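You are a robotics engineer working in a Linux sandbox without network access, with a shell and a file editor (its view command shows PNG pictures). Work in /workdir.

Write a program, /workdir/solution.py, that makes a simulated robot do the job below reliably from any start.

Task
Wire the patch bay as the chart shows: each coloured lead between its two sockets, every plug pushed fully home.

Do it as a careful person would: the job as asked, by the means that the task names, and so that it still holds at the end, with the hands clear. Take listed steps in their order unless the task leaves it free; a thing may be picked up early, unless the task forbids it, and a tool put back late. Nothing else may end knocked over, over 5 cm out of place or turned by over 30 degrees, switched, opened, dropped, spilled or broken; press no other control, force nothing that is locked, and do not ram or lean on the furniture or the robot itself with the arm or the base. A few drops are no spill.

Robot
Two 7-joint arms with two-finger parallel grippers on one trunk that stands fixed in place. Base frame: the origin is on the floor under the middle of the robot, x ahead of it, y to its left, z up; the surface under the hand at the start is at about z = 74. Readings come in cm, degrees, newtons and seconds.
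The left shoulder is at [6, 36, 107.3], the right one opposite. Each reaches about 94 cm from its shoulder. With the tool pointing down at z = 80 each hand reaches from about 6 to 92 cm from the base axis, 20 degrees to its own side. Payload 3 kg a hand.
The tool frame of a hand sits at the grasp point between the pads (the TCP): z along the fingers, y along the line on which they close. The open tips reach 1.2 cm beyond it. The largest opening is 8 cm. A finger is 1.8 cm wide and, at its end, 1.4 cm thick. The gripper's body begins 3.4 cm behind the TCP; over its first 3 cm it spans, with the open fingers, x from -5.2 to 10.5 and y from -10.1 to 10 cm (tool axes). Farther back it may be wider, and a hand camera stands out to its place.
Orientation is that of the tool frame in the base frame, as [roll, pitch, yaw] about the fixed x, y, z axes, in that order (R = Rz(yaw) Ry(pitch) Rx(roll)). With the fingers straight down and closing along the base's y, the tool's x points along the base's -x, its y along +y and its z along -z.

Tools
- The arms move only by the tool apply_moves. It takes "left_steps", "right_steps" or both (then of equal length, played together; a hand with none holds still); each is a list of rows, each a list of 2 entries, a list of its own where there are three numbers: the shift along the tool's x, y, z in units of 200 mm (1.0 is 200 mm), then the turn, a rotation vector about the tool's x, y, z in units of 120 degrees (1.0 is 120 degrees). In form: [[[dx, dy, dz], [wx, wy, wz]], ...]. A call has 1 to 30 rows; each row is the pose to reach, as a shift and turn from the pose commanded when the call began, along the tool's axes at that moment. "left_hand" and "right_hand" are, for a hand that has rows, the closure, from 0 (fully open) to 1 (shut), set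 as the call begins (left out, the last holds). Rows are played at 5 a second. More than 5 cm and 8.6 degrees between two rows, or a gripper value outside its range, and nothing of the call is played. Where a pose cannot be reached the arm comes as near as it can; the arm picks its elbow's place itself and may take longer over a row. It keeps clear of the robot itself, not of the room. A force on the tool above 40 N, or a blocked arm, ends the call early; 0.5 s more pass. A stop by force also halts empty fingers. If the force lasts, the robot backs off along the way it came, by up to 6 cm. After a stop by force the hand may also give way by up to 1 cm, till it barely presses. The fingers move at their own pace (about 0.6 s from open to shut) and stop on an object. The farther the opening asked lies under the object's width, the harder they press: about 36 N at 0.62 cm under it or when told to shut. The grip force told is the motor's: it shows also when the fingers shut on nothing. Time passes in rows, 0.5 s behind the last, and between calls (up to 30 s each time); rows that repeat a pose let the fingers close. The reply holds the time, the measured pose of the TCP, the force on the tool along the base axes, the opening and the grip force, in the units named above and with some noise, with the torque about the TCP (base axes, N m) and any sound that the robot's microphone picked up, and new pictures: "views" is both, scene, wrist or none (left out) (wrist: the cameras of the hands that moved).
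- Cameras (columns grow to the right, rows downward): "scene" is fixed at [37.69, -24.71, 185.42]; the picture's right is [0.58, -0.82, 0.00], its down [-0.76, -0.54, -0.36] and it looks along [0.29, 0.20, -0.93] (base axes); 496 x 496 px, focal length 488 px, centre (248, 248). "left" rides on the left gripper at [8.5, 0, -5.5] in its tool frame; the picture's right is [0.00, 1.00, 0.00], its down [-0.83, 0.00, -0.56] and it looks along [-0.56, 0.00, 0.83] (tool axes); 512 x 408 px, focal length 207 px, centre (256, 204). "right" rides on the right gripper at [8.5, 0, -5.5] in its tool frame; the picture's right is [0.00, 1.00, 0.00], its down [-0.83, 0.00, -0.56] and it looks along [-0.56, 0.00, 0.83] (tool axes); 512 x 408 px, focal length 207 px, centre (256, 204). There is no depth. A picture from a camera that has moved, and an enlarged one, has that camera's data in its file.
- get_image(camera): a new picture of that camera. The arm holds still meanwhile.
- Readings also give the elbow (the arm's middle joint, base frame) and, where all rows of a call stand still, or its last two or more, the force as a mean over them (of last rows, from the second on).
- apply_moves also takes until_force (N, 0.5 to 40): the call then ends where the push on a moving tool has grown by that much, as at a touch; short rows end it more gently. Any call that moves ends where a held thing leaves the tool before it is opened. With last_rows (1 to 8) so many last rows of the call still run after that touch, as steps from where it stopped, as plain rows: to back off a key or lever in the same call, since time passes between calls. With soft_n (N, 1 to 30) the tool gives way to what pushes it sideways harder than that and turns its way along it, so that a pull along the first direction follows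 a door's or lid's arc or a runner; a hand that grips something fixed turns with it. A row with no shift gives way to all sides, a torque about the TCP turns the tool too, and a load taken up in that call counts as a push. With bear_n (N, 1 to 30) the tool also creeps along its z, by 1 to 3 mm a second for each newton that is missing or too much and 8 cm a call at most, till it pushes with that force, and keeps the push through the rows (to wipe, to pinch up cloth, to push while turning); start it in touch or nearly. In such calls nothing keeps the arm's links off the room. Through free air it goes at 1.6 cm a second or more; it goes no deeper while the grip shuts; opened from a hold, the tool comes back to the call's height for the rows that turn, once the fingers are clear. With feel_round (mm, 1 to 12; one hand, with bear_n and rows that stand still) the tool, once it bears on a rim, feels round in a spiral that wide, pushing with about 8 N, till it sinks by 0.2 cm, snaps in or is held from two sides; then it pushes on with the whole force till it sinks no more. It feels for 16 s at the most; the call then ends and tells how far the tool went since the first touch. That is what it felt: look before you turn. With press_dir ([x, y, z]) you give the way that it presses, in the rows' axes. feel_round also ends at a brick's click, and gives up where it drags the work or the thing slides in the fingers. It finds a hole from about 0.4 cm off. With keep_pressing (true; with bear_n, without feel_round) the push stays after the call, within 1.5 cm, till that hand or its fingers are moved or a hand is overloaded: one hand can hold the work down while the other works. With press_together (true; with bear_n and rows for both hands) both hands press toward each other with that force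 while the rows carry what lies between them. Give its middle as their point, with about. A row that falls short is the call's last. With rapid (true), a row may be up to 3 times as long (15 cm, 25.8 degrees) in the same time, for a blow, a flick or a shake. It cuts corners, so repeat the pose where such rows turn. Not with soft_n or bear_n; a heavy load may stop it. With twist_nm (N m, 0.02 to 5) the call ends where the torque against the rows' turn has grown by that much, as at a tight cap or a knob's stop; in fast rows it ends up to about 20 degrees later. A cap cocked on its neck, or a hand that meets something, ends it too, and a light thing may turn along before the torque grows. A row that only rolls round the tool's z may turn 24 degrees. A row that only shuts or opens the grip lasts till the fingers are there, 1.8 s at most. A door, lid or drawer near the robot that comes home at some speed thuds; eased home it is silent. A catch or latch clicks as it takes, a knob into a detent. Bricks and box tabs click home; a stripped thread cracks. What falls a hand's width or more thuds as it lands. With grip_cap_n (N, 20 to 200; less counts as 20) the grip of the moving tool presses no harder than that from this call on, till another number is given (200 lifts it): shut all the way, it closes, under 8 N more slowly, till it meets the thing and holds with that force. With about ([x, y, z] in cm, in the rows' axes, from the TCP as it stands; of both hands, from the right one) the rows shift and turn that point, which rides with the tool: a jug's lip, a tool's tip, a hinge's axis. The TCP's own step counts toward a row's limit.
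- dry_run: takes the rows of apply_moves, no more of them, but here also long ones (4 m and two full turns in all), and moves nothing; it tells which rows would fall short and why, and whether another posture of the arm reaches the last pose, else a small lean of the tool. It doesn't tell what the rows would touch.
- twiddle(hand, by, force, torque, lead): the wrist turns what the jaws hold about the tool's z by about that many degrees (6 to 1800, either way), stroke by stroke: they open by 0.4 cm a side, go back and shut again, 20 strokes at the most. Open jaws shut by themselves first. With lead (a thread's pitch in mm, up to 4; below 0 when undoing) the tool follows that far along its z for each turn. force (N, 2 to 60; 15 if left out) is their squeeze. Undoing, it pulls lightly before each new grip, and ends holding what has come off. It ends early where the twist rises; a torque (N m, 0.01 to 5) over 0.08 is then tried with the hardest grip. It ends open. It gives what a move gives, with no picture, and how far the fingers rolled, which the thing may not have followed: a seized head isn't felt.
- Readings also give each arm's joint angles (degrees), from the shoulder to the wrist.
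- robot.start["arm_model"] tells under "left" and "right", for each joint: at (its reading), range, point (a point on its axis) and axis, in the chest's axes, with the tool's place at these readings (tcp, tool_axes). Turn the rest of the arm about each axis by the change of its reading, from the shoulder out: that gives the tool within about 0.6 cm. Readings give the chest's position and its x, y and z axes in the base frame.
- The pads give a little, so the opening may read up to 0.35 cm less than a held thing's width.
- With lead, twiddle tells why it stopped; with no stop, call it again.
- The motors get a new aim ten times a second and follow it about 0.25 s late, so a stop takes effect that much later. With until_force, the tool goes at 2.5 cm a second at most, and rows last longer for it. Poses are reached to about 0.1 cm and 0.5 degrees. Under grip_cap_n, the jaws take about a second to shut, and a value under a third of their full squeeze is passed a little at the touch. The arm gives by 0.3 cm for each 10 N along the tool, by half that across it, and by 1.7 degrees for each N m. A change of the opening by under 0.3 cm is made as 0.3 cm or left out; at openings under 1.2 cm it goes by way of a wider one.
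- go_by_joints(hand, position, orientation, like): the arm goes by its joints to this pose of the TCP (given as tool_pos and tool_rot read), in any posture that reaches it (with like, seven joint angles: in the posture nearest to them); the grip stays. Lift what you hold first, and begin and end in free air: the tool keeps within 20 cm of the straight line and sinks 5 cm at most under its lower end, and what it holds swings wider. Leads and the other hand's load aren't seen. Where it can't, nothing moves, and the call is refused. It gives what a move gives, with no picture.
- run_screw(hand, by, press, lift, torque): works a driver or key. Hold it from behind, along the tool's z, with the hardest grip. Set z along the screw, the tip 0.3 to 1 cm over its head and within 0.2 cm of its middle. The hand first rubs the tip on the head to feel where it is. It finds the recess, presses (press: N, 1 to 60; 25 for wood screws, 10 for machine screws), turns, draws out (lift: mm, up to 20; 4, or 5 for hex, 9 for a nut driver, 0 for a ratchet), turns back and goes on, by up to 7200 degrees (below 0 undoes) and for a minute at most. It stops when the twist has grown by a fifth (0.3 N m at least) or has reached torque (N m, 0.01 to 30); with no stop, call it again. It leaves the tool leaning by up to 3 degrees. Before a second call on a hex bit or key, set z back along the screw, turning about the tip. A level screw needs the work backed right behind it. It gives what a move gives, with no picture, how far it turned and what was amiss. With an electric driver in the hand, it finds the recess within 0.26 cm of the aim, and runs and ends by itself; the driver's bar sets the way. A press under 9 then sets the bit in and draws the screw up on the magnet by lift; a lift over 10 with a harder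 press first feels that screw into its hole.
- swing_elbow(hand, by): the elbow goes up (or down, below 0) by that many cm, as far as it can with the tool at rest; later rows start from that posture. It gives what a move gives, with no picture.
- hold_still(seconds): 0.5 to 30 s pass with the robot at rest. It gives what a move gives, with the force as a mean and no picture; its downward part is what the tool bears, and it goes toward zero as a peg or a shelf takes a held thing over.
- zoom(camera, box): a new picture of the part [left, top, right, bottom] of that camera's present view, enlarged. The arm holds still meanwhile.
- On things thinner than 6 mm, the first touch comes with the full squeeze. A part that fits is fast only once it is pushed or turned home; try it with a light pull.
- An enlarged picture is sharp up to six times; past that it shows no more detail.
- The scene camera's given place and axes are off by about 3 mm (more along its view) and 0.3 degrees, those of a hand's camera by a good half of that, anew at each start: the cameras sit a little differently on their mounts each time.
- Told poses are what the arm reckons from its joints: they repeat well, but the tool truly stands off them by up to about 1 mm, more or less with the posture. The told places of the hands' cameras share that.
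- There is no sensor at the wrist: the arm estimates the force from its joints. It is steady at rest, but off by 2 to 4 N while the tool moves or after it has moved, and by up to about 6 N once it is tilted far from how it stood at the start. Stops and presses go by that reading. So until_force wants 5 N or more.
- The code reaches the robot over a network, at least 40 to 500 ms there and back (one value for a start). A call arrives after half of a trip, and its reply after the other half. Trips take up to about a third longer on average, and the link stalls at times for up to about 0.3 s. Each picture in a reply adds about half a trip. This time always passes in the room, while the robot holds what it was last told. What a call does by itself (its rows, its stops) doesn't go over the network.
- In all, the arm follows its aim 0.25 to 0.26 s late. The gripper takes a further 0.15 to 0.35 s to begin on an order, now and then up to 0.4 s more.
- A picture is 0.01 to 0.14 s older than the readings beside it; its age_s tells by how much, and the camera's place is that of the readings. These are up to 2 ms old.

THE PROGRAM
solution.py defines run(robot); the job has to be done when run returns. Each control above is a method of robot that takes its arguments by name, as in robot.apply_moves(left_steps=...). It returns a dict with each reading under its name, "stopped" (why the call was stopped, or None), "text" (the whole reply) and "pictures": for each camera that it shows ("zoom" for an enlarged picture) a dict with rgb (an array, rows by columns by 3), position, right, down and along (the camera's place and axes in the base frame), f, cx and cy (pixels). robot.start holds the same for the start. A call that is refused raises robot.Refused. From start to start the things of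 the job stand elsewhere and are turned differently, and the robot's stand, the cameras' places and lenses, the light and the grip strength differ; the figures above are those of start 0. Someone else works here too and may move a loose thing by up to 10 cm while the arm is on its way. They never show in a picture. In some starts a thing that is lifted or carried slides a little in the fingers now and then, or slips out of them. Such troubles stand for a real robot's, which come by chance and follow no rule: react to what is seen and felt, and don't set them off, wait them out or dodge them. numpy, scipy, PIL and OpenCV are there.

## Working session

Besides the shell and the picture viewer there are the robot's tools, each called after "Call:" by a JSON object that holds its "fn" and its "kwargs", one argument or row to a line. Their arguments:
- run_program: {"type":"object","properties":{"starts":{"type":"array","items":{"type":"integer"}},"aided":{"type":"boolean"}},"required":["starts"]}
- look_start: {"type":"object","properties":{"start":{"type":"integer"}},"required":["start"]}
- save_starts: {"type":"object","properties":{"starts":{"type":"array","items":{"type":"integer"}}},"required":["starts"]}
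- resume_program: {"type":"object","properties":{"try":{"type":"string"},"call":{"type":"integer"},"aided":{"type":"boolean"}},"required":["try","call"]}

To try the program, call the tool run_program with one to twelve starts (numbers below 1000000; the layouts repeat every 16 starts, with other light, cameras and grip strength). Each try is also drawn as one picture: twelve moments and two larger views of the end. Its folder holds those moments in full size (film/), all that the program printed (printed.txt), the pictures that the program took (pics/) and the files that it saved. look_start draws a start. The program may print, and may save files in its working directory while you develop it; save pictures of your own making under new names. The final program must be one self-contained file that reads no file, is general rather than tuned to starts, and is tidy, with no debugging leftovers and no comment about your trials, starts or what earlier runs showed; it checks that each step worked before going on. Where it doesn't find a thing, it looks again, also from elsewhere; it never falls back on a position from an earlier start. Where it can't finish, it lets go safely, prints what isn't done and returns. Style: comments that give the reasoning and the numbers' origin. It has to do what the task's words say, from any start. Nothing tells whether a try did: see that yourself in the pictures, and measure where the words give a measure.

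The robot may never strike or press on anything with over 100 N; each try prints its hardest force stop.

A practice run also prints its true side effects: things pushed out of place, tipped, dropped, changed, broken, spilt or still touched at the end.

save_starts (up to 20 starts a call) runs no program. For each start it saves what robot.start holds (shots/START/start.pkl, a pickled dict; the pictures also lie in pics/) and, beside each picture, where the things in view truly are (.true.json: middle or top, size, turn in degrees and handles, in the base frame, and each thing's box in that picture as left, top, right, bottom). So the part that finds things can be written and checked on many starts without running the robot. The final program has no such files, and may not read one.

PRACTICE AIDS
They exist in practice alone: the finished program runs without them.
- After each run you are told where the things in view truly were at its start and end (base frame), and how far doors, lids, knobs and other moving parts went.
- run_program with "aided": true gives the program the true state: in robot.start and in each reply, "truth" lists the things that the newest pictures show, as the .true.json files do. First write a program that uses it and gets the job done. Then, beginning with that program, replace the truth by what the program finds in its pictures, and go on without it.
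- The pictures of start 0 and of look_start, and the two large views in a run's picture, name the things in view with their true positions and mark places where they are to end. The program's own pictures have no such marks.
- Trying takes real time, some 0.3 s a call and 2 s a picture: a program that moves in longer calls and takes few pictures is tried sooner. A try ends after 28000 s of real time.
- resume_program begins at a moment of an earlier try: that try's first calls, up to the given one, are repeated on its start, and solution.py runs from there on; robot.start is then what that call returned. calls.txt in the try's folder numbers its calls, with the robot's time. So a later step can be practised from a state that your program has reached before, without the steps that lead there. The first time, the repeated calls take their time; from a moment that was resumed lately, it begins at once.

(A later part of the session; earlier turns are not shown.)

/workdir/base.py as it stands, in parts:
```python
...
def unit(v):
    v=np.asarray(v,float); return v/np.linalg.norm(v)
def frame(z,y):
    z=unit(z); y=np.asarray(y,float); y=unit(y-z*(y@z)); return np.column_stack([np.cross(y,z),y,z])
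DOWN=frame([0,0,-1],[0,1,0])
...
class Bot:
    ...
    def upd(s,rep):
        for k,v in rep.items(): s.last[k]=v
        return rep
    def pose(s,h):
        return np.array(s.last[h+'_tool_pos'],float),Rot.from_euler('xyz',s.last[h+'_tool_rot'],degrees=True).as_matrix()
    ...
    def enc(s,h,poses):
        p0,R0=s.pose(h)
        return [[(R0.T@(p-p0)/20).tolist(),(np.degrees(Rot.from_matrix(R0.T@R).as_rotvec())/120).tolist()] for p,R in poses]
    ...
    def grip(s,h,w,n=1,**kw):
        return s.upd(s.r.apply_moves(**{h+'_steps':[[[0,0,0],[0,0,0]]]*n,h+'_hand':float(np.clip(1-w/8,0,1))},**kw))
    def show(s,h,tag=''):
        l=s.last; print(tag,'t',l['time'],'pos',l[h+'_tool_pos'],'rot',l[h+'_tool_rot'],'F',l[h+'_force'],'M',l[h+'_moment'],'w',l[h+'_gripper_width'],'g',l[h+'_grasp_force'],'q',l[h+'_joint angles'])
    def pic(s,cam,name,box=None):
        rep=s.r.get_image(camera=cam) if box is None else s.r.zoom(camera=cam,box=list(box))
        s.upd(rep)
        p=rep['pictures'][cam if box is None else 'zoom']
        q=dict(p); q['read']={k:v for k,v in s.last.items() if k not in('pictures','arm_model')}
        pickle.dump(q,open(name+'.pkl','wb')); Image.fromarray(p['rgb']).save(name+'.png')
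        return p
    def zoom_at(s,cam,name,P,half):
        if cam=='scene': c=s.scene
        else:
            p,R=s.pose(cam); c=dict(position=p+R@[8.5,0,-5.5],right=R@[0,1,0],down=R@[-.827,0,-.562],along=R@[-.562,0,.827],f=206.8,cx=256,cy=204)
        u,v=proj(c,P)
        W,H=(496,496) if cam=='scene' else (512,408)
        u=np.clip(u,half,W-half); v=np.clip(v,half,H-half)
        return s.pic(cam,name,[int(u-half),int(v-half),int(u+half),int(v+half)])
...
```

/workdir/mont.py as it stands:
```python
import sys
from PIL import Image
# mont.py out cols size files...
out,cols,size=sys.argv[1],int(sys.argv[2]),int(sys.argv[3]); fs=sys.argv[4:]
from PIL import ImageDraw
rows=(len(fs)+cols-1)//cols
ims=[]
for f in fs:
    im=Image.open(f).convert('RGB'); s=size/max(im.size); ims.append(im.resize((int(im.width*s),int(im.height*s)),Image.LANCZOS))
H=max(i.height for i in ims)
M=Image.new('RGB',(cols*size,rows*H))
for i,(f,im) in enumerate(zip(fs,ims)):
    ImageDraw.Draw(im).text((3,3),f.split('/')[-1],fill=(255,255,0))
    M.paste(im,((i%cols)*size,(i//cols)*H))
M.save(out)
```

Call:
{"fn": "run_program", "kwargs": {
  "starts": [4],
  "aided": true
}}

```text
start 4: the program ran to its end; ended at 27 s after 21 calls; force stops 0; side effects: yellow lead a is still touched; picture: runs/004_start4/film.png
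truly, at the start (base frame, cm): red patch lead middle [54.7, 24.7, 74.5]; red plug middle [43.2, 23.1, 74.7], turned 109.0 degrees; red plug middle [44.7, 19.2, 74.7], turned -60.0 degrees; blue patch lead middle [76.1, -48.2, 74.3]; blue plug middle [66.2, -42.4, 74.7], turned 49.0 degrees; blue plug middle [64.5, -46.3, 74.7], turned 62.0 degrees; yellow patch lead middle [58.4, -16.8, 74.3]; yellow plug middle [48.2, -11.0, 74.7], turned -106.0 degrees; yellow plug middle [46.9, -15.0, 74.7], turned 69.0 degrees; green patch lead middle [77.7, 37.2, 74.3]; green plug middle [66.0, 37.8, 74.7], turned 75.0 degrees; green plug middle [66.6, 33.7, 74.7], turned -71.0 degrees; orange patch lead middle [63.8, -21.8, 74.4]; orange plug middle [52.5, -23.4, 74.7], turned -155.0 degrees; orange plug middle [53.1, -26.8, 74.7], turned -73.0 degrees; purple patch lead middle [66.8, 23.9, 74.3]
truly, at the end (base frame, cm): red patch lead middle [54.7, 24.7, 74.5]; red plug middle [43.2, 23.1, 74.7], turned 109.0 degrees; red plug middle [44.7, 19.2, 74.7], turned -60.0 degrees; blue patch lead middle [76.1, -48.2, 74.3]; blue plug middle [66.2, -42.4, 74.7], turned 49.0 degrees; blue plug middle [64.5, -46.3, 74.7], turned 62.0 degrees; yellow patch lead middle [44.8, -7.7, 78.5]; yellow plug middle [46.1, 0.7, 93.9], turned 102.0 degrees; yellow plug middle [33.5, -17.2, 74.7], turned -73.0 degrees; green patch lead middle [77.7, 37.2, 74.3]; green plug middle [66.0, 37.8, 74.7], turned 75.0 degrees; green plug middle [66.6, 33.7, 74.7], turned -71.0 degrees; orange patch lead middle [49.9, -12.0, 74.4]; orange plug middle [40.4, -18.1, 74.7], turned -44.0 degrees; orange plug middle [49.8, -25.8, 74.7], turned -4.0 degrees; purple patch lead middle [66.8, 23.9, 74.3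]
 t 4.5 pos [47.81, -10.89, 81.44] rot [-180.0, -0.1, 163.9] F [0.4, -0.7, 0.1] M [0.13, -0.09, 0.16] w 2.96 g 0.1 q [16.8, 19.2, 12.7, 139.1, -10.6, 22.6, 54.7]
 t 6.7 pos [47.89, -10.88, 75.41] rot [179.9, 0.3, 163.5] F [-0.3, -0.7, 1.0] M [0.07, -0.18, 0.1] w 2.96 g 0.1 q [21.0, 28.8, 7.6, 136.7, -15.0, 14.9, 58.6]
closed t 8.0 pos [47.89, -10.88, 75.41] rot [179.9, 0.3, 163.5] F [-0.4, -0.7, 1.1] M [0.06, -0.18, 0.09] w 1.28 g 24.2 q [21.0, 28.8, 7.6, 136.7, -15.0, 14.9, 58.6]
 t 9.8 pos [47.88, -10.91, 77.35] rot [180.0, -0.2, 164.0] F [1.3, -0.8, -1.7] M [0.0, -0.17, 0.11] w 1.28 g 24.2 q [19.1, 25.7, 9.6, 137.4, -13.4, 17.8, 56.6]
 t 11.4 pos [44.0, -9.78, 78.33] rot [179.8, -0.1, 163.7] F [7.7, -2.6, -2.4] M [0.32, 0.07, -0.08] w 1.28 g 24.1 q [21.9, 21.6, 10.3, 143.1, -12.9, 16.0, 60.2]
 t 13.3 pos [40.19, -8.66, 80.36] rot [179.9, 0.2, 163.6] F [7.7, -2.4, -3.6] M [0.32, 0.2, 0.04] w 1.28 g 24.2 q [24.5, 15.7, 11.9, 148.3, -11.8, 16.4, 63.7]
 t 15.1 pos [36.31, -7.51, 82.33] rot [-179.8, 0.0, 163.7] F [7.0, -0.8, -5.6] M [0.29, -0.03, 0.06] w 1.3 g 24.2 q [26.3, 9.8, 15.2, 152.8, -8.5, 18.1, 65.8]
 t 19.3 pos [45.77, -0.03, 95.26] rot [-180.0, -0.2, -90.0] F [-0.5, -2.9, -8.3] M [-0.13, -0.33, -0.09] w 1.22 g 24.2 q [15.4, 8.0, 26.9, 128.5, -5.3, 44.6, -44.1]
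 t 21.9 pos [46.1, -0.11, 94.92] rot [-179.9, 44.7, -90.1] F [-0.8, -4.7, -7.6] M [-0.07, -0.22, 0.08] w 1.28 g 24.1 q [3.1, 5.5, 34.6, 137.9, 78.0, 31.9, -120.4]
 t 26.4 pos [45.99, 9.0, 103.02] rot [179.9, 44.9, 89.9] F [-0.8, 2.3, -1.6] M [0.0, 0.2, 0.04] w 3.99 g 0.0 q [63.2, -16.2, -36.8, 146.5, 54.3, 37.9, -106.0]
90.63236498832703
```

```bash
cd /workdir/runs/004_start4; python3 ../../mont.py ../../v/a.png 3 640 p?.png
```

```text
(no output)
```

View /workdir/v/a.png

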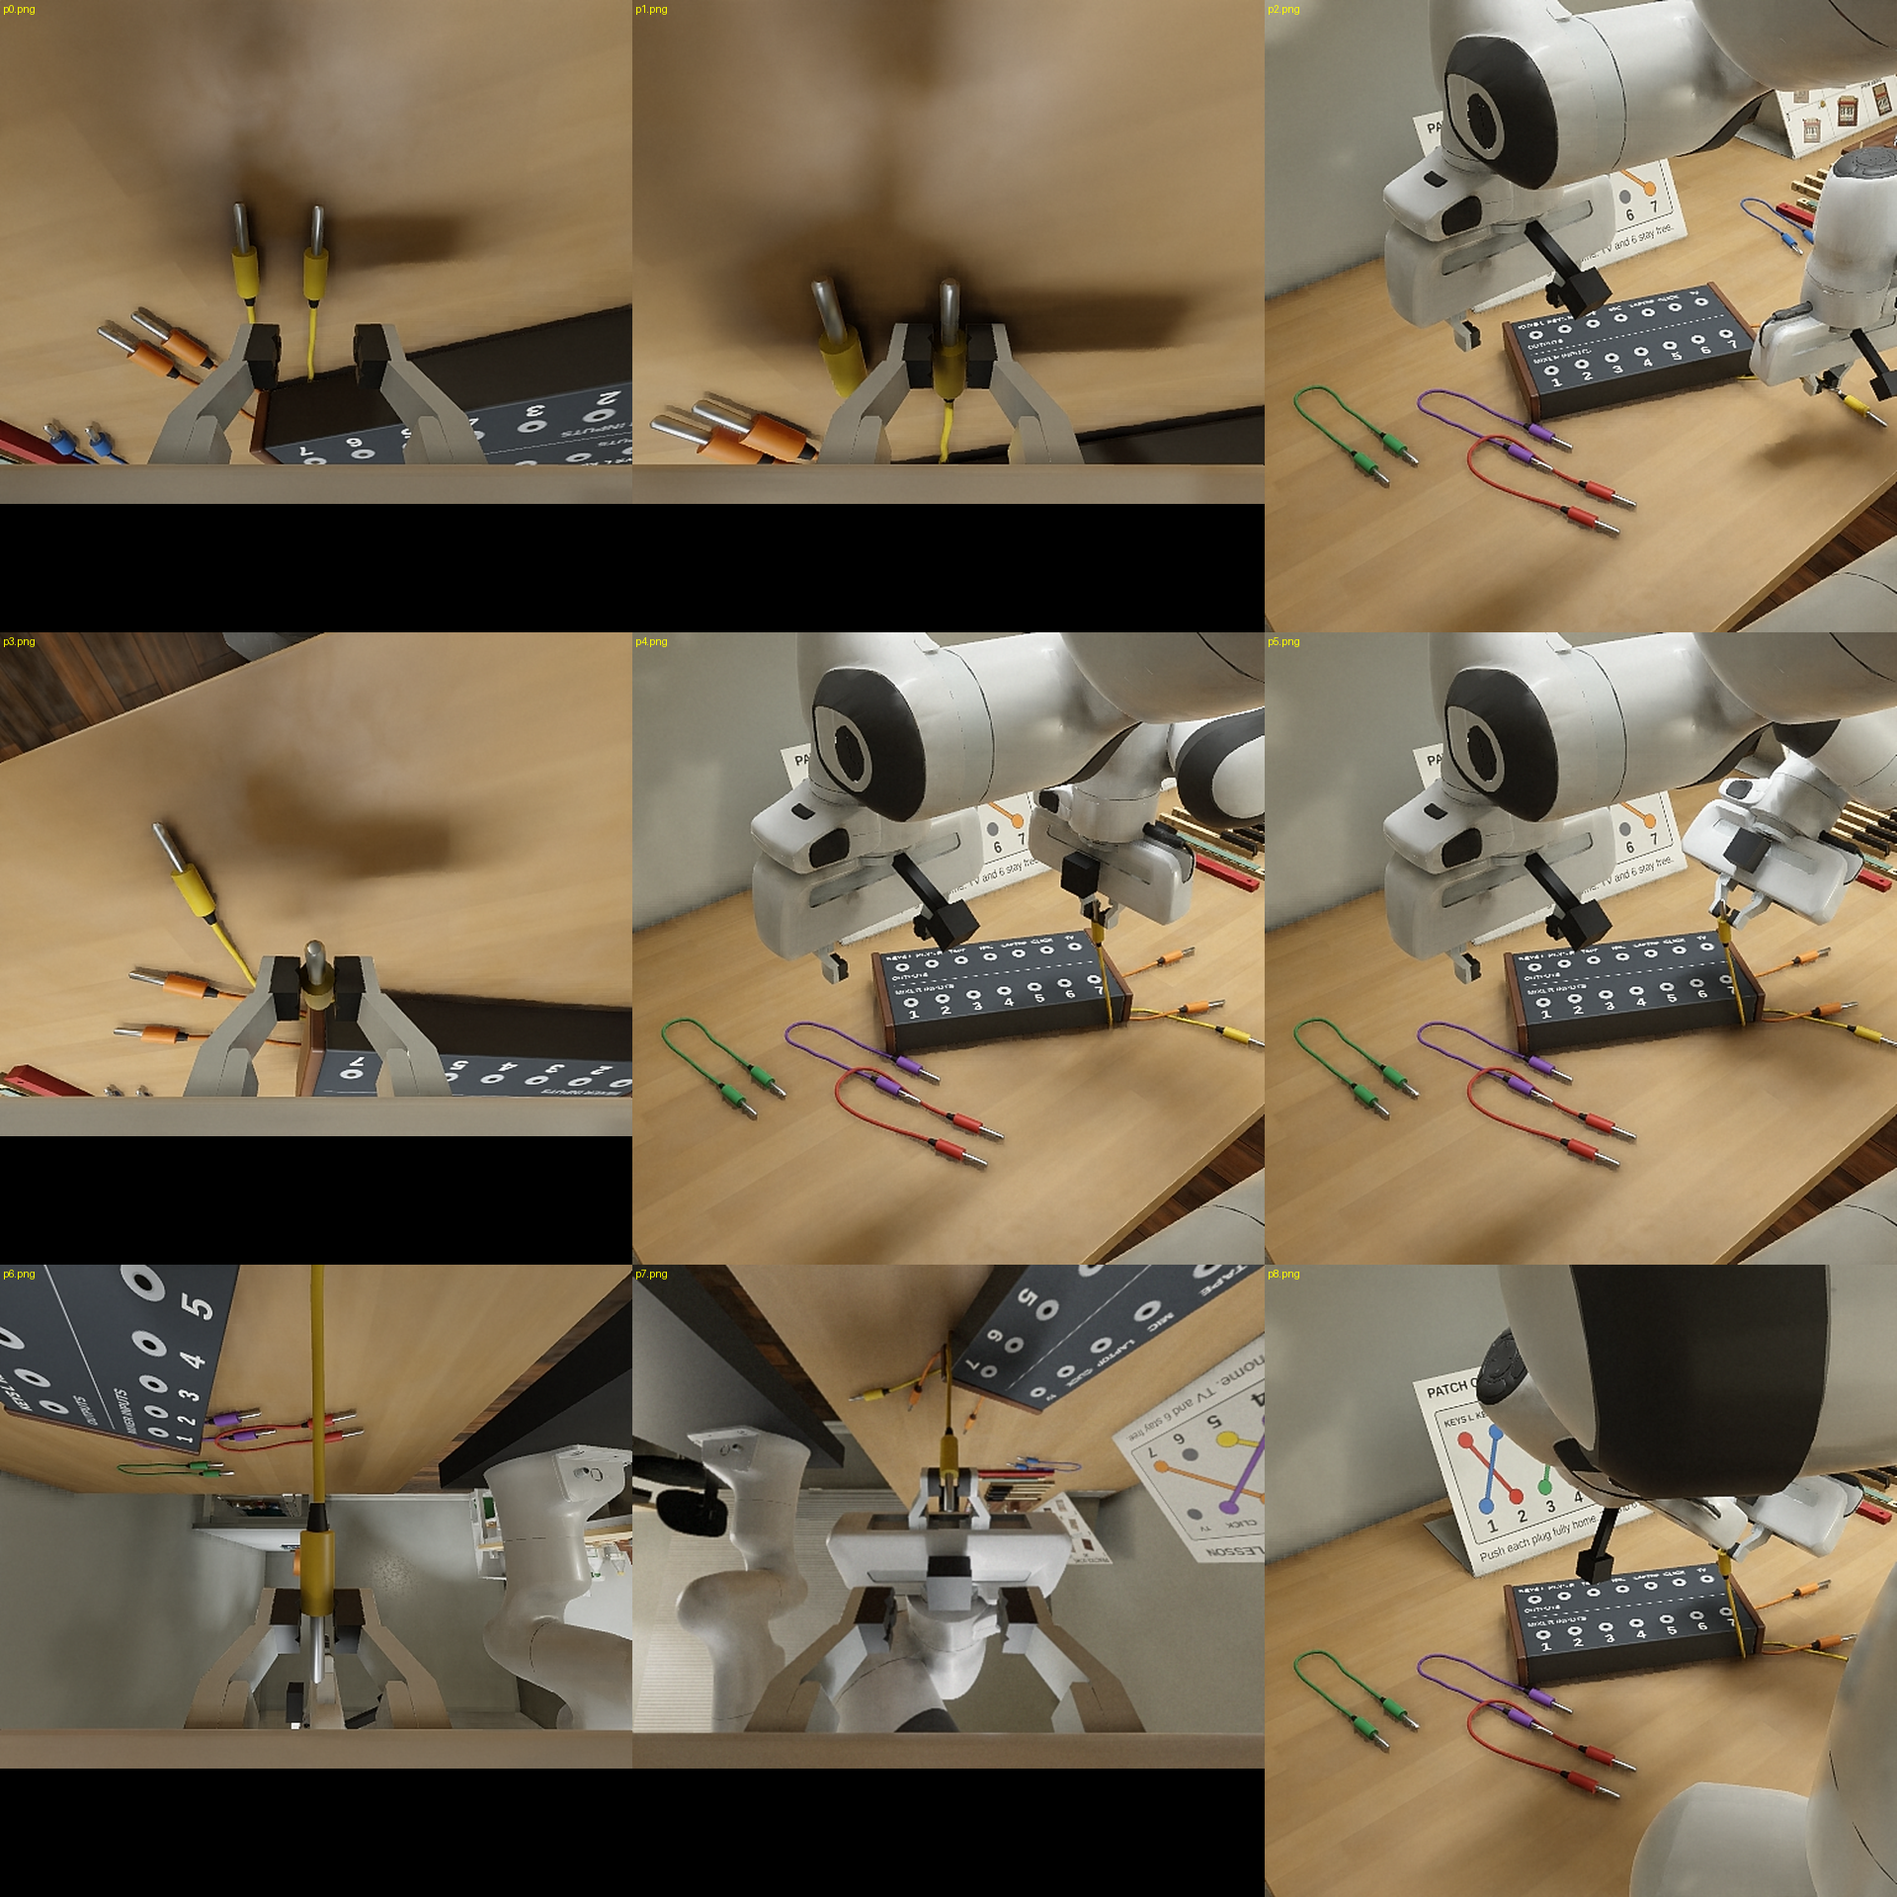

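```bash
cd /workdir; cat >> base.py <<'E'
def path(p0,R0,pts,step,turn):
    out=[]; pa,Ra=p0,R0
    for p,R in pts:
        p=np.asarray(p,float); w=Rot.from_matrix(Ra.T@R).as_rotvec()
        n=max(1,int(np.ceil(max(np.linalg.norm(p-pa)/step,np.degrees(np.linalg.norm(w))/turn))))
        out+=[(pa+(p-pa)*i/n,Ra@Rot.from_rotvec(w*i/n).as_matrix()) for i in range(1,n+1)]
        pa,Ra=p,R
    return out
def mv(b,goals,step=4.5,turn=8.0,grips=None,hold=0,**kw):
    P={h:path(*b.pose(h),pts,step,turn) for h,pts in goals.items()}
    n=max(map(len,P.values()))+hold
    for h in P: P[h]+=[P[h][-1]]*(n-len(P[h]))
    k=0
    while k<n:
        m=n-k if n-k<=22 else 20
        a={h+'_steps':b.enc(h,P[h][k:k+m]) for h in P}
        for h,w in (grips or {}).items(): a[h+'_hand']=float(np.clip(1-w/8,0,1))
        rep=b.upd(b.r.apply_moves(**a,**kw)); k+=m
        if rep['stopped']: print('STOP',rep['stopped']); break
    return rep
def flat(a): return frame([0,0,-1],np.cross([0,0,-1],a))
def tr(b,name):
    return [(t['name'],t['centre'],t.get('tilt'),t.get('corners')) for t in b.last.get('truth',[]) if name in t['name']]
E
cat > e3.py <<'E'
def handover(b,g,t,H,tag):
    s=1 if g=='left' else -1; q=.7071
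    Rg=frame([0,-s*q,-q],[s,0,0]); A=Rg[:,0]; Rt=frame(A,[-s,0,0])
    G=H+Rg[:,2]*.7-A*(1.4+2.2)
    mv(b,{g:[(H,Rg)],t:[(G-A*14,Rt)]},grips={t:4}); b.show(g); b.show(t)
    b.pic(t,tag+'a')
    mv(b,{t:[(G-A*5,Rt)]},step=3); b.pic(t,tag+'b')
    mv(b,{t:[(G,Rt)]},step=1.5); b.show(t); b.pic(t,tag+'c'); b.pic(g,tag+'d')
    b.grip(t,0); b.show(t,'took'); b.show(g)
    b.grip(g,3); b.show(t,'released')
    mv(b,{g:[(H-Rg[:,2]*8,Rg)]}); b.pic(t,tag+'e'); b.pic(g,tag+'f')
    return G,Rg,Rt
def run(robot):
    b=Bot(robot); b.scene=robot.start['pictures']['scene']
    t=time.time()
    a=unit([-.99,-.135,0]); C=np.array([66.6,33.7,74.7])
    P=C+a*(0.65+1.4); P[2]=75.4; R=flat(a)
    mv(b,{'left':[(P+[0,0,6],R)],'right':[([45,-30,105],flat([0,-1,0]))]},grips={'left':2.4})
    mv(b,{'left':[(P,R)]},step=2); b.show('left'); b.pic('left','p0')
    b.grip('left',0); b.show('left','closed')
    mv(b,{'left':[(P+[0,0,10],R),([62,30,116],R),([42,5,116],flat([0,1,0]))]},step=3); b.show('left'); b.pic('scene','p1')
    H=np.array([52,2,96.])
    G,Rg,Rt=handover(b,'left','right',H,'q')
    S=np.array([63.23,0.5,79.02])
    mv(b,{'left':[([48,28,105],DOWN)],'right':[(G+[0,-2,0],Rt)]})
    mv(b,{'right':[(S+[0,0,5.2+3],DOWN)]},step=3); b.show('right')
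    b.pic('right','r0'); b.pic('right','r1',[176,170,336,330]); b.zoom_at('scene','r2',S+[0,0,4],90)
    print(tr(b,'green'))
    print(time.time()-t)
E
cat base.py e3.py > solution.py
```

```text
(no output)
```

Call:
{"fn": "run_program", "kwargs": {
  "starts": [4],
  "aided": true
}}

```text
start 4: the program ran to its end; ended at 32 s after 24 calls; force stops 0; side effects: green lead b is still touched; green lead is still touched; picture: runs/005_start4/film.png
truly, at the start (base frame, cm): red patch lead middle [54.7, 24.7, 74.5]; red plug middle [43.2, 23.1, 74.7], turned 109.0 degrees; red plug middle [44.7, 19.2, 74.7], turned -60.0 degrees; blue patch lead middle [76.1, -48.2, 74.3]; blue plug middle [66.2, -42.4, 74.7], turned 49.0 degrees; blue plug middle [64.5, -46.3, 74.7], turned 62.0 degrees; yellow patch lead middle [58.4, -16.8, 74.3]; yellow plug middle [48.2, -11.0, 74.7], turned -106.0 degrees; yellow plug middle [46.9, -15.0, 74.7], turned 69.0 degrees; green patch lead middle [77.7, 37.2, 74.3]; green plug middle [66.0, 37.8, 74.7], turned 75.0 degrees; green plug middle [66.6, 33.7, 74.7], turned -71.0 degrees; orange patch lead middle [63.8, -21.8, 74.4]; orange plug middle [52.5, -23.4, 74.7], turned -155.0 degrees; orange plug middle [53.1, -26.8, 74.7], turned -73.0 degrees; purple patch lead middle [66.8, 23.9, 74.3]
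truly, at the end (base frame, cm): red patch lead middle [54.7, 24.7, 74.5]; red plug middle [43.2, 23.1, 74.7], turned 109.0 degrees; red plug middle [44.7, 19.2, 74.7], turned -60.0 degrees; blue patch lead middle [76.1, -48.2, 74.3]; blue plug middle [66.2, -42.4, 74.7], turned 49.0 degrees; blue plug middle [64.5, -46.3, 74.7], turned 62.0 degrees; yellow patch lead middle [58.4, -16.8, 74.3]; yellow plug middle [48.2, -11.1, 74.7], turned -105.0 degrees; yellow plug middle [46.9, -15.0, 74.7], turned 69.0 degrees; green patch lead middle [56.3, -5.8, 85.6]; green plug middle [49.1, -8.3, 74.8], turned 43.0 degrees; green plug middle [63.3, 0.5, 85.5], turned 3.0 degrees; orange patch lead middle [63.8, -21.8, 74.4]; orange plug middle [52.5, -23.4, 74.7], turned -155.0 degrees; orange plug middle [53.1, -26.8, 74.7], turned -73.0 degrees; purple patch lead middle [66.8, 23.9, 74.3]
 t 4.5 pos [64.55, 33.37, 75.34] rot [-180.0, 0.4, -172.2] F [-0.3, 1.1, 0.8] M [-0.13, -0.06, 0.14] w 2.37 g 0.0 q [3.7, 37.8, -1.0, 117.0, 1.5, 24.8, 9.4]
closed t 6.1 pos [64.55, 33.38, 75.37] rot [-180.0, 0.4, -172.2] F [-0.4, 1.2, 0.8] M [-0.13, -0.08, 0.15] w 0.53 g 23.9 q [3.7, 37.7, -1.1, 117.1, 1.5, 24.8, 9.4]
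 t 13.0 pos [42.0, 5.05, 116.14] rot [180.0, 0.1, 90.0] F [0.3, 1.8, -1.8] M [-0.08, -0.02, -0.06] w 0.53 g 23.8 q [27.0, -15.8, 12.3, 122.1, 3.5, 73.4, -52.2]
 t 15.2 pos [52.06, 1.96, 96.01] rot [-179.9, 45.3, 90.1] F [-1.3, 1.0, -1.3] M [0.16, 0.13, 0.09] w 0.53 g 24.6 q [28.3, 8.9, 1.9, 130.3, 72.6, 39.8, -118.3]
 t 15.2 pos [52.0, -10.93, 107.93] rot [179.9, 44.8, -89.9] F [-0.9, -2.2, -0.9] M [0.13, -0.38, 0.03] w 3.99 g 0.1 q [33.1, -8.9, -14.5, 134.0, 53.8, 52.6, -105.2]
 t 18.6 pos [52.1, -1.16, 98.09] rot [179.8, 45.0, -90.5] F [0.1, -6.5, 1.6] M [0.21, -0.32, 0.27] w 3.99 g 0.1 q [38.7, 7.1, -8.0, 129.7, 71.1, 40.8, -114.5]
took t 20.9 pos [52.07, -1.17, 98.13] rot [179.8, 45.0, -90.6] F [0.4, -5.0, 1.3] M [0.15, -0.24, 0.22] w 1.32 g 24.5 q [38.7, 7.0, -8.0, 129.8, 71.2, 40.7, -114.5]
 t 20.9 pos [52.08, 2.1, 95.92] rot [-179.8, 45.2, 90.3] F [-1.5, 4.7, -1.1] M [0.2, -0.09, 0.12] w 0.53 g 23.8 q [28.2, 8.9, 1.9, 130.5, 72.7, 39.8, -118.4]
released t 22.1 pos [51.98, -1.04, 98.03] rot [179.8, 45.0, -90.5] F [0.2, -3.0, -0.3] M [0.32, -0.21, 0.23] w 1.32 g 24.0 q [38.9, 7.1, -7.9, 129.8, 71.3, 40.6, -114.6]
 t 30.6 pos [63.22, 0.5, 87.27] rot [-179.6, 0.1, 180.0] F [-1.7, -1.5, -0.6] M [0.27, -0.29, 0.02] w 1.32 g 23.6 q [60.3, 41.5, -32.6, 95.6, 26.8, 51.1, 17.1]
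[('green patch lead', [56.3, -5.8, 85.6], None, [[54.7, -9.8, 86.8], [63.3, 0.5, 88.8], [62.8, 0.5, 90.3], [52.5, -8.3, 75.3]]), ('green plug', [49.1, -8.3, 74.8], 82, None), ('green plug', [63.3, 0.5, 85.5], 1, None)]
83.25068879127502
```

```bash
cd /workdir/runs/005_start4; python3 ../../mont.py ../../v/a.png 4 500 p?.png q?.png r?.png film/11*; cat calls.txt | tr '\n' ';'
```

```text
1 3.0 s apply_moves;2 4.5 s apply_moves;3 4.6 s get_image;4 6.1 s apply_moves;5 10.7 s apply_moves;6 13.0 s apply_moves;7 13.1 s get_image;8 15.2 s apply_moves;9 15.3 s get_image;10 16.8 s apply_moves;11 17.0 s get_image;12 18.6 s apply_moves;13 18.8 s get_image;14 19.1 s get_image;15 20.9 s apply_moves;16 22.1 s apply_moves;17 23.3 s apply_moves;18 23.4 s get_image;19 23.8 s get_image;20 27.3 s apply_moves;21 30.6 s apply_moves;22 30.7 s get_image;23 31.1 s zoom;24 31.5 s zoom;
```

View /workdir/v/a.png

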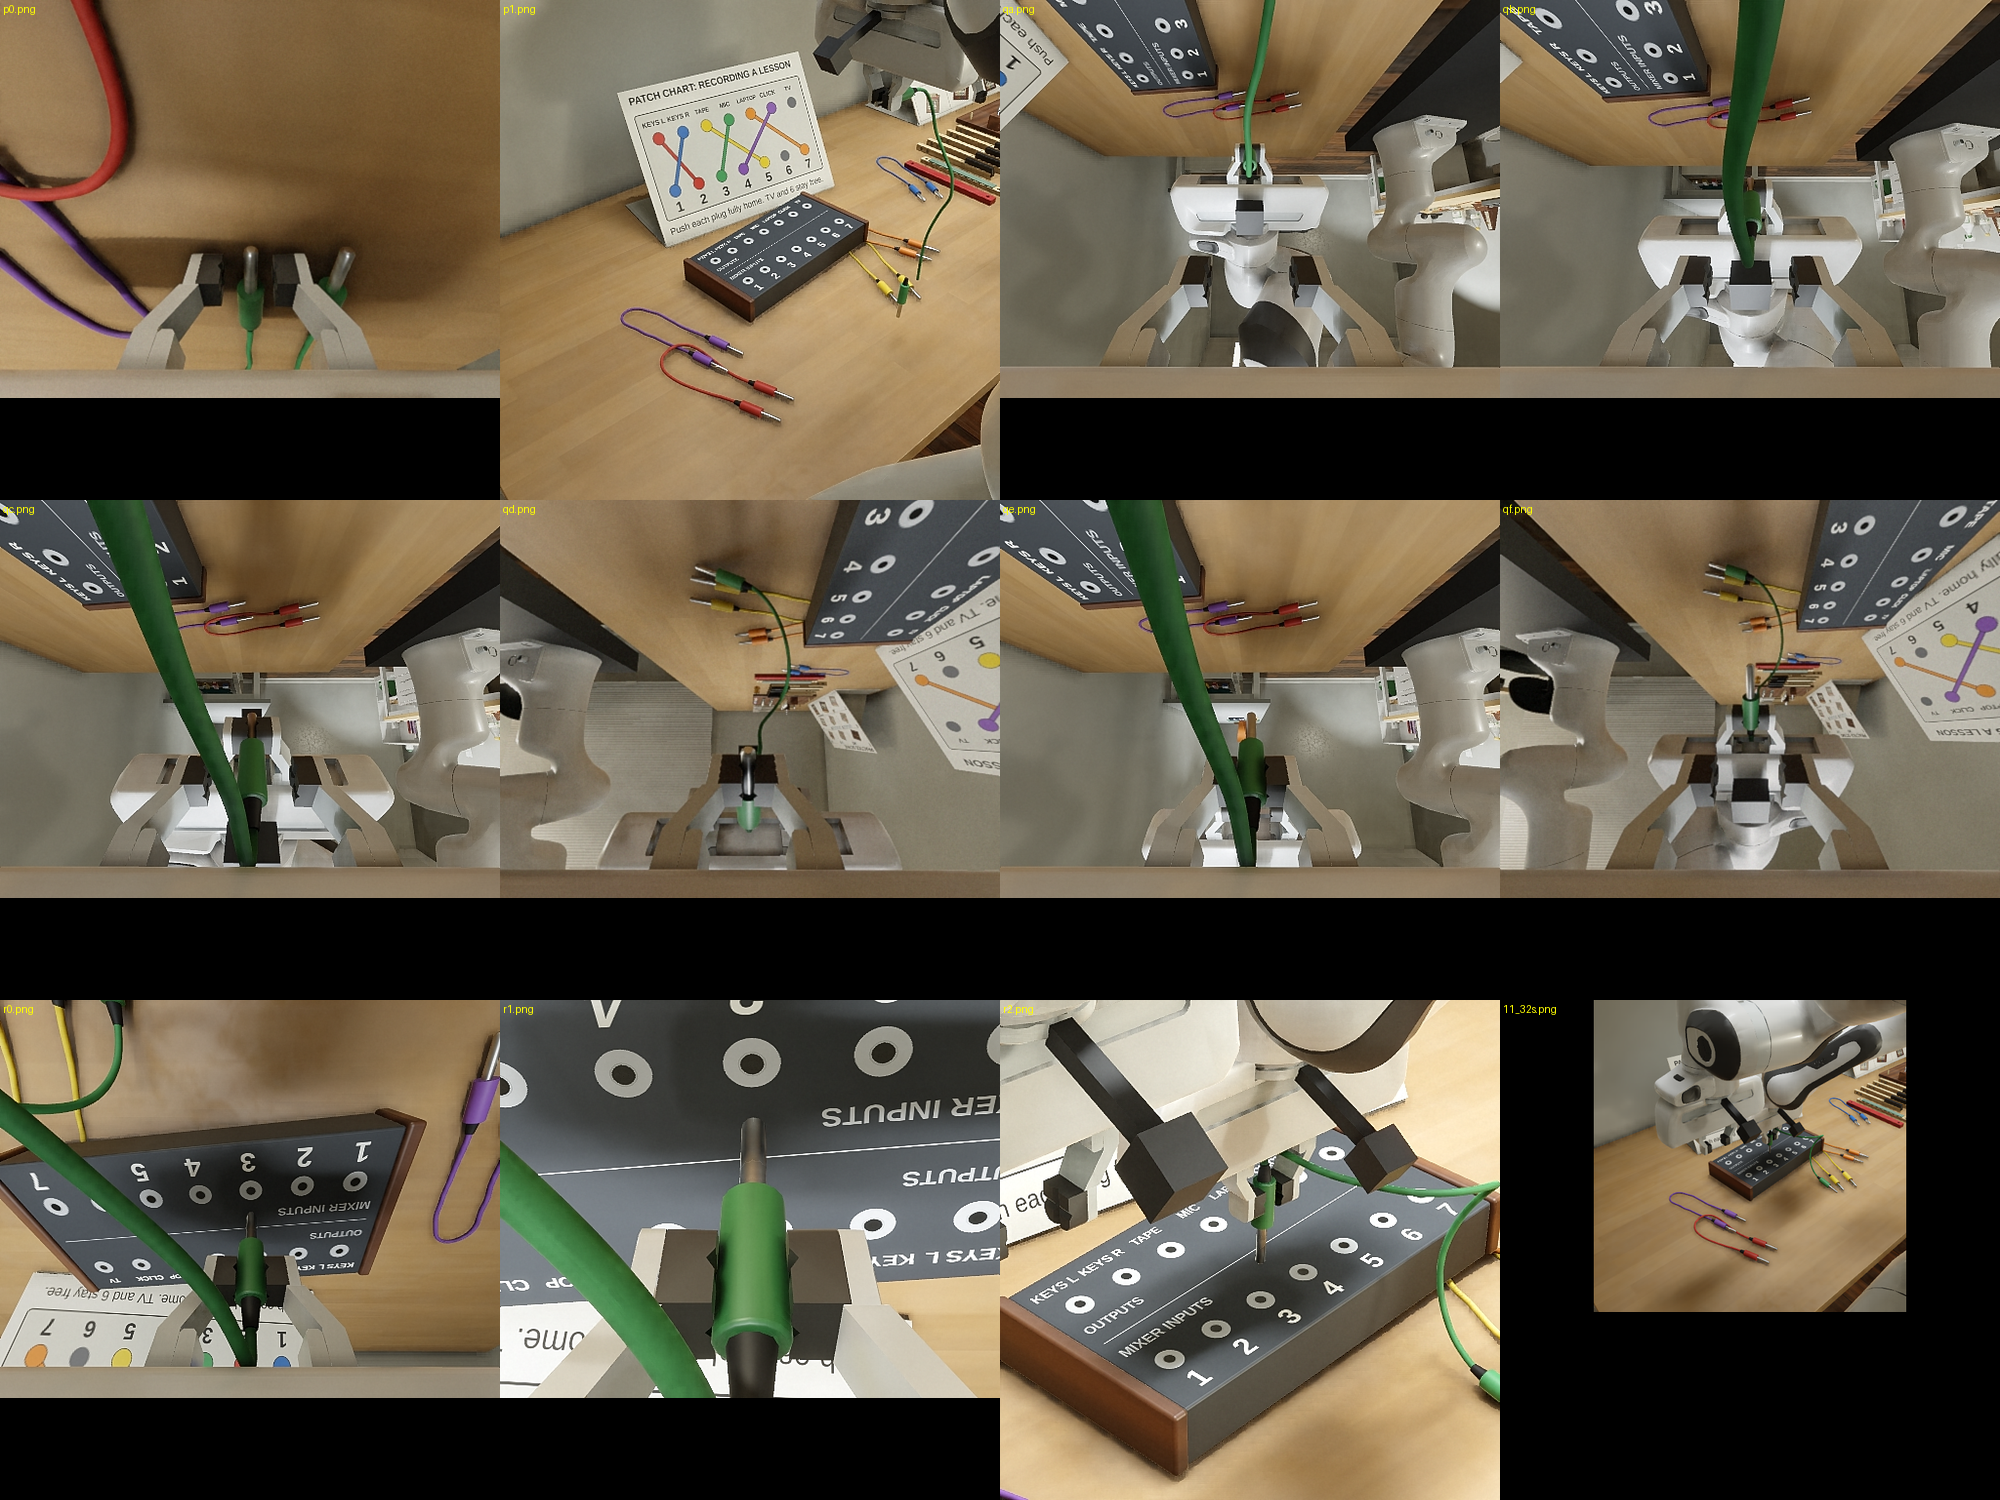

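```bash
cd /workdir; cat > e4.py <<'E'
def run(robot):
    b=Bot(robot)
    t=time.time()
    S=np.array([63.23,0.5,79.02])
    mv(b,{'right':[(S+[0,0,5.42+.6],DOWN)]},step=1.5,hold=2); b.show('right')
    b.pic('right','r1',[176,170,336,330])
    for k in range(10):
        p,R=b.pose('right')
        r=mv(b,{'right':[(np.r_[S[:2],p[2]-.5],DOWN)]},step=.25,hold=2,until_force=15); b.show('right'); print([l for l in r['text'].split('\n') if not l.startswith(('left','right_','chest','time'))])
        if r['stopped']: break
    b.pic('right','r2',[176,170,336,330]); print(tr(b,'green'))
    r=b.upd(robot.apply_moves(right_steps=[[[0,0,0],[0,0,0]]]*8,bear_n=20)); b.show('right'); print(r['text'])
    b.pic('right','r3',[176,170,336,330]); print(tr(b,'green'))
    b.grip('right',2.4); b.show('right')
    p,R=b.pose('right')
    mv(b,{'right':[(p+[0,0,12],DOWN)]},step=2); b.show('right')
    b.pic('right','r4'); print(tr(b,'green'))
    b.pic('scene','r5')
    print(time.time()-t)
E
cat base.py e4.py > solution.py
```

```text
(no output)
```

Call:
{"fn": "resume_program", "kwargs": {
  "try": "runs/005_start4",
  "call": 24,
  "aided": true
}}

```text
start 4: the program ran to its end; ended at 57 s after 19 calls; force stops 0; side effects: none; picture: runs/006_start4/film.png
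truly, at the start (base frame, cm): red patch lead middle [54.7, 24.7, 74.5]; red plug middle [43.2, 23.1, 74.7], turned 109.0 degrees; red plug middle [44.7, 19.2, 74.7], turned -60.0 degrees; blue patch lead middle [76.1, -48.2, 74.3]; blue plug middle [66.2, -42.4, 74.7], turned 49.0 degrees; blue plug middle [64.5, -46.3, 74.7], turned 62.0 degrees; yellow patch lead middle [58.4, -16.8, 74.3]; yellow plug middle [48.2, -11.0, 74.7], turned -106.0 degrees; yellow plug middle [46.9, -15.0, 74.7], turned 69.0 degrees; green patch lead middle [77.7, 37.2, 74.3]; green plug middle [66.0, 37.8, 74.7], turned 75.0 degrees; green plug middle [66.6, 33.7, 74.7], turned -71.0 degrees; orange patch lead middle [63.8, -21.8, 74.4]; orange plug middle [52.5, -23.4, 74.7], turned -155.0 degrees; orange plug middle [53.1, -26.8, 74.7], turned -73.0 degrees; purple patch lead middle [66.8, 23.9, 74.3]
truly, at the end (base frame, cm): red patch lead middle [54.7, 24.7, 74.5]; red plug middle [43.2, 23.1, 74.7], turned 109.0 degrees; red plug middle [44.7, 19.2, 74.7], turned -60.0 degrees; blue patch lead middle [76.1, -48.2, 74.3]; blue plug middle [66.2, -42.4, 74.7], turned 49.0 degrees; blue plug middle [64.5, -46.3, 74.7], turned 62.0 degrees; yellow patch lead middle [58.4, -16.8, 74.3]; yellow plug middle [48.2, -11.1, 74.7], turned -105.0 degrees; yellow plug middle [46.9, -15.0, 74.7], turned 69.0 degrees; green patch lead middle [58.6, -7.5, 83.5]; green plug middle [49.1, -8.7, 74.8], turned 78.0 degrees; green plug middle [63.2, 0.5, 79.6], turned 4.0 degrees; orange patch lead middle [63.8, -21.8, 74.4]; orange plug middle [52.5, -23.4, 74.7], turned -170.0 degrees; orange plug middle [53.1, -26.8, 74.7], turned -72.0 degrees; purple patch lead middle [66.8, 23.9,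 74.3]
ool's z of: [120.0, -270.0]", 'heard: snap']
 t 48.1 pos [63.24, 0.49, 81.38] rot [179.9, 0.3, 179.9] F [-2.8, -2.6, 17.0] M [-0.03, -0.15, -0.03] w 1.34 g 24.1 q [58.5, 47.4, -30.0, 94.9, 30.7, 45.9, 14.9]
["right joints allow a turn about the tool's z of: [120.0, -270.0]"]
 t 49.7 pos [63.27, 0.51, 81.38] rot [-180.0, 0.0, 179.8] F [-5.3, -5.8, 26.1] M [-0.15, -0.12, -0.08] w 1.34 g 24.3 q [58.3, 47.5, -29.9, 94.4, 30.6, 46.4, 15.1]
["right joints allow a turn about the tool's z of: [120.0, -270.0]"]
[('green patch lead', [57.7, -6.7, 83.3], None, [[58.3, -10.8, 85.5], [63.4, 0.5, 83.0], [61.4, 0.1, 84.6], [52.5, -8.9, 75.3]]), ('green plug', [49.1, -8.7, 74.8], 82, None), ('green plug', [63.3, 0.5, 79.6], 1, None)]
 t 52.3 pos [63.26, 0.51, 81.38] rot [179.9, 0.2, 179.8] F [-0.9, -2.4, 19.6] M [-0.12, -0.24, -0.05] w 1.34 g 24.2 q [58.4, 47.4, -29.9, 94.7, 30.6, 46.1, 15.0]
time: 52.3
left_tool_pos: [47.97, 28.0, 105.03]
left_tool_rot: [-180.0, 0.1, 179.9]
left_force: [0.1, 0.1, -2.1]
left_mean force: [0.13, -0.07, -2.1]
left_moment: [0.0, -0.1, 0.16]
left_gripper_width: 3.02
left_grasp_force: 0.1
left_joint angles: [-3.1, -19.9, 13.3, 142.5, 5.4, 56.9, 6.4]
left_elbow: [2.88, 33.91, 139.7]
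right_tool_pos: [63.26, 0.51, 81.38]
right_tool_rot: [179.9, 0.2, 179.8]
right_force: [-0.9, -2.4, 19.6]
right_mean force: [-1.07, -2.62, 20.22]
right_moment: [-0.12, -0.24, -0.05]
right_gripper_width: 1.34
right_grasp_force: 24.2
right_joint angles: [58.4, 47.4, -29.9, 94.7, 30.6, 46.1, 15.0]
right_elbow: [24.2, -14.21, 123.39]
right joints allow a turn about the tool's z of: [120.0, -270.0]
chest position: [-0.04, -0.02, 107.29]
chest axes: [[1.0, 0.0, 0.0004], [0.0, 1.0, 0.0001], [-0.0004, -0.0001, 1.0]]
[('green patch lead', [57.7, -6.7, 83.3], None, [[58.3, -10.8, 85.5], [63.3, 0.5, 83.0], [61.3, 0.1, 84.6], [52.5, -8.9, 75.3]]), ('green plug', [49.1, -8.7, 74.8], 82, None), ('green plug', [63.3, 0.5, 79.6], 1, None)]
 t 54.8 pos [63.25, 0.49, 81.43] rot [179.9, 0.2, 179.8] F [0.1, -0.6, 2.8] M [0.11, -0.1, -0.09] w 2.44 g 0.1 q [58.4, 47.2, -29.9, 94.8, 30.4, 46.1, 15.1]
 t 56.6 pos [63.17, 0.47, 92.3] rot [-180.0, -0.5, -179.7] F [0.5, 0.1, -0.9] M [0.14, -0.1, -0.03] w 2.44 g 0.0 q [60.5, 36.7, -33.5, 94.8, 23.7, 56.1, 18.3]
[('green patch lead', [58.6, -7.5, 83.5], None, [[59.7, -12.2, 85.7], [63.2, 0.6, 83.0], [63.2, 0.6, 83.0], [52.5, -8.9, 75.3]]), ('green plug', [49.1, -8.7, 74.8], 82, None), ('green plug', [63.2, 0.5, 79.6], 1, None)]
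77.16684556007385
```

```bash
cd /workdir/runs/006_start4; python3 ../../mont.py ../../v/a.png 3 640 r?.png; head -24 printed.txt | cut -c1-200; cat calls.txt | tr '\n' ';'
```

```text
 t 33.0 pos [63.3, 0.48, 85.04] rot [179.9, -0.2, -180.0] F [-0.9, 0.4, 1.0] M [0.08, -0.11, 0.15] w 1.32 g 24.4 q [58.9, 43.5, -31.0, 95.2, 28.2, 49.3, 16.0]
 t 35.0 pos [63.22, 0.55, 84.54] rot [179.9, -0.2, -180.0] F [-1.1, -0.9, 1.6] M [0.2, -0.14, 0.06] w 1.32 g 23.7 q [58.8, 43.9, -30.7, 95.2, 28.4, 48.9, 16.0]
["right joints allow a turn about the tool's z of: [110.0, -270.0]"]
 t 36.6 pos [63.18, 0.45, 84.09] rot [179.9, 0.2, -180.0] F [-1.4, -0.3, 1.9] M [0.09, -0.07, 0.07] w 1.32 g 23.5 q [58.8, 44.1, -30.6, 95.8, 28.5, 47.8, 15.9]
["right joints allow a turn about the tool's z of: [110.0, -270.0]"]
 t 38.3 pos [63.24, 0.49, 83.59] rot [180.0, 0.1, -180.0] F [-1.0, -1.5, 1.1] M [0.2, -0.07, 0.1] w 1.32 g 24.1 q [58.6, 44.8, -30.3, 95.3, 28.6, 47.8, 15.9]
["right joints allow a turn about the tool's z of: [110.0, -270.0]"]
 t 39.9 pos [63.28, 0.52, 83.23] rot [-179.8, -0.1, 180.0] F [-1.9, -2.7, 6.0] M [0.04, 0.09, 0.05] w 1.32 g 23.9 q [58.4, 45.3, -30.1, 94.9, 28.6, 47.8, 16.0]
["right joints allow a turn about the tool's z of: [110.0, -270.0]"]
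 t 41.6 pos [63.24, 0.49, 82.69] rot [-179.9, 0.2, 180.0] F [0.0, -2.8, 5.0] M [0.1, -0.08, -0.02] w 1.32 g 23.6 q [58.3, 45.7, -29.8, 95.2, 28.8, 46.9, 15.9]
["right joints allow a turn about the tool's z of: [120.0, -270.0]"]
 t 43.2 pos [63.28, 0.52, 82.54] rot [180.0, -0.1, 180.0] F [-1.9, -4.7, 10.6] M [0.06, -0.22, 0.07] w 1.32 g 24.4 q [57.9, 45.9, -29.5, 94.8, 29.0, 47.1, 15.8]
["right joints allow a turn about the tool's z of: [120.0, -270.0]"]
 t 44.8 pos [63.29, 0.52, 82.38] rot [179.9, 0.0, 180.0] F [-2.4, -5.0, 16.0] M [0.16, -0.16, 0.12] w 1.34 g 24.0 q [57.8, 46.0, -29.4, 94.9, 29.1, 46.9, 15.7]
["right joints allow a turn about the tool's z of: [120.0, -270.0]"]
 t 46.5 pos [63.25, 0.51, 81.53] rot [179.9, 0.3, -180.0] F [-0.2, -1.8, 11.2] M [0.08, -0.28, -0.03] w 1.34 g 23.9 q [57.7, 46.8, -29.0, 95.1, 29.5, 45.6, 15.5]
["right joints allow a turn about the tool's z of: [120.0, -270.0]", 'heard: snap']
 t 48.1 pos [63.24, 0.49, 81.38] rot [179.9, 0.3, 179.9] F [-2.8, -2.6, 17.0] M [-0.03, -0.15, -0.03] w 1.34 g 24.1 q [58.5, 47.4, -30.0, 94.9, 30.7, 45.9, 14.9]
["right joints allow a turn about the tool's z of: [120.0, -270.0]"]
 t 49.7 pos [63.27, 0.51, 81.38] rot [-180.0, 0.0, 179.8] F [-5.3, -5.8, 26.1] M [-0.15, -0.12, -0.08] w 1.34 g 24.3 q [58.3, 47.5, -29.9, 94.4, 30.6, 46.4, 15.1]
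["right joints allow a turn about the tool's z of: [120.0, -270.0]"]
[('green patch lead', [57.7, -6.7, 83.3], None, [[58.3, -10.8, 85.5], [63.4, 0.5, 83.0], [61.4, 0.1, 84.6], [52.5, -8.9, 75.3]]), ('green plug', [49.1, -8.7, 74.8], 82, None), ('green plug', [63.3, 0.
 t 52.3 pos [63.26, 0.51, 81.38] rot [179.9, 0.2, 179.8] F [-0.9, -2.4, 19.6] M [-0.12, -0.24, -0.05] w 1.34 g 24.2 q [58.4, 47.4, -29.9, 94.7, 30.6, 46.1, 15.0]
time: 52.3
1 3.0 s apply_moves;2 4.5 s apply_moves;3 4.6 s get_image;4 6.1 s apply_moves;5 10.7 s apply_moves;6 13.0 s apply_moves;7 13.1 s get_image;8 15.2 s apply_moves;9 15.3 s get_image;10 16.8 s apply_moves;11 17.0 s get_image;12 18.6 s apply_moves;13 18.8 s get_image;14 19.1 s get_image;15 20.9 s apply_moves;16 22.1 s apply_moves;17 23.3 s apply_moves;18 23.4 s get_image;19 23.8 s get_image;20 27.3 s apply_moves;21 30.6 s apply_moves;22 30.7 s get_image;23 31.1 s zoom;24 31.5 s zoom;25 33.0 s apply_moves;26 33.1 s zoom;27 35.0 s apply_moves;28 36.6 s apply_moves;29 38.3 s apply_moves;30 39.9 s apply_moves;31 41.6 s apply_moves;32 43.2 s apply_moves;33 44.8 s apply_moves;34 46.5 s apply_moves;35 48.1 s apply_moves;36 49.7 s apply_moves;37 49.9 s zoom;38 52.3 s apply_moves;39 52.5 s zoom;40 54.8 s apply_moves;41 56.6 s apply_moves;42 56.8 s get_image;43 57.1 s get_image;
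```

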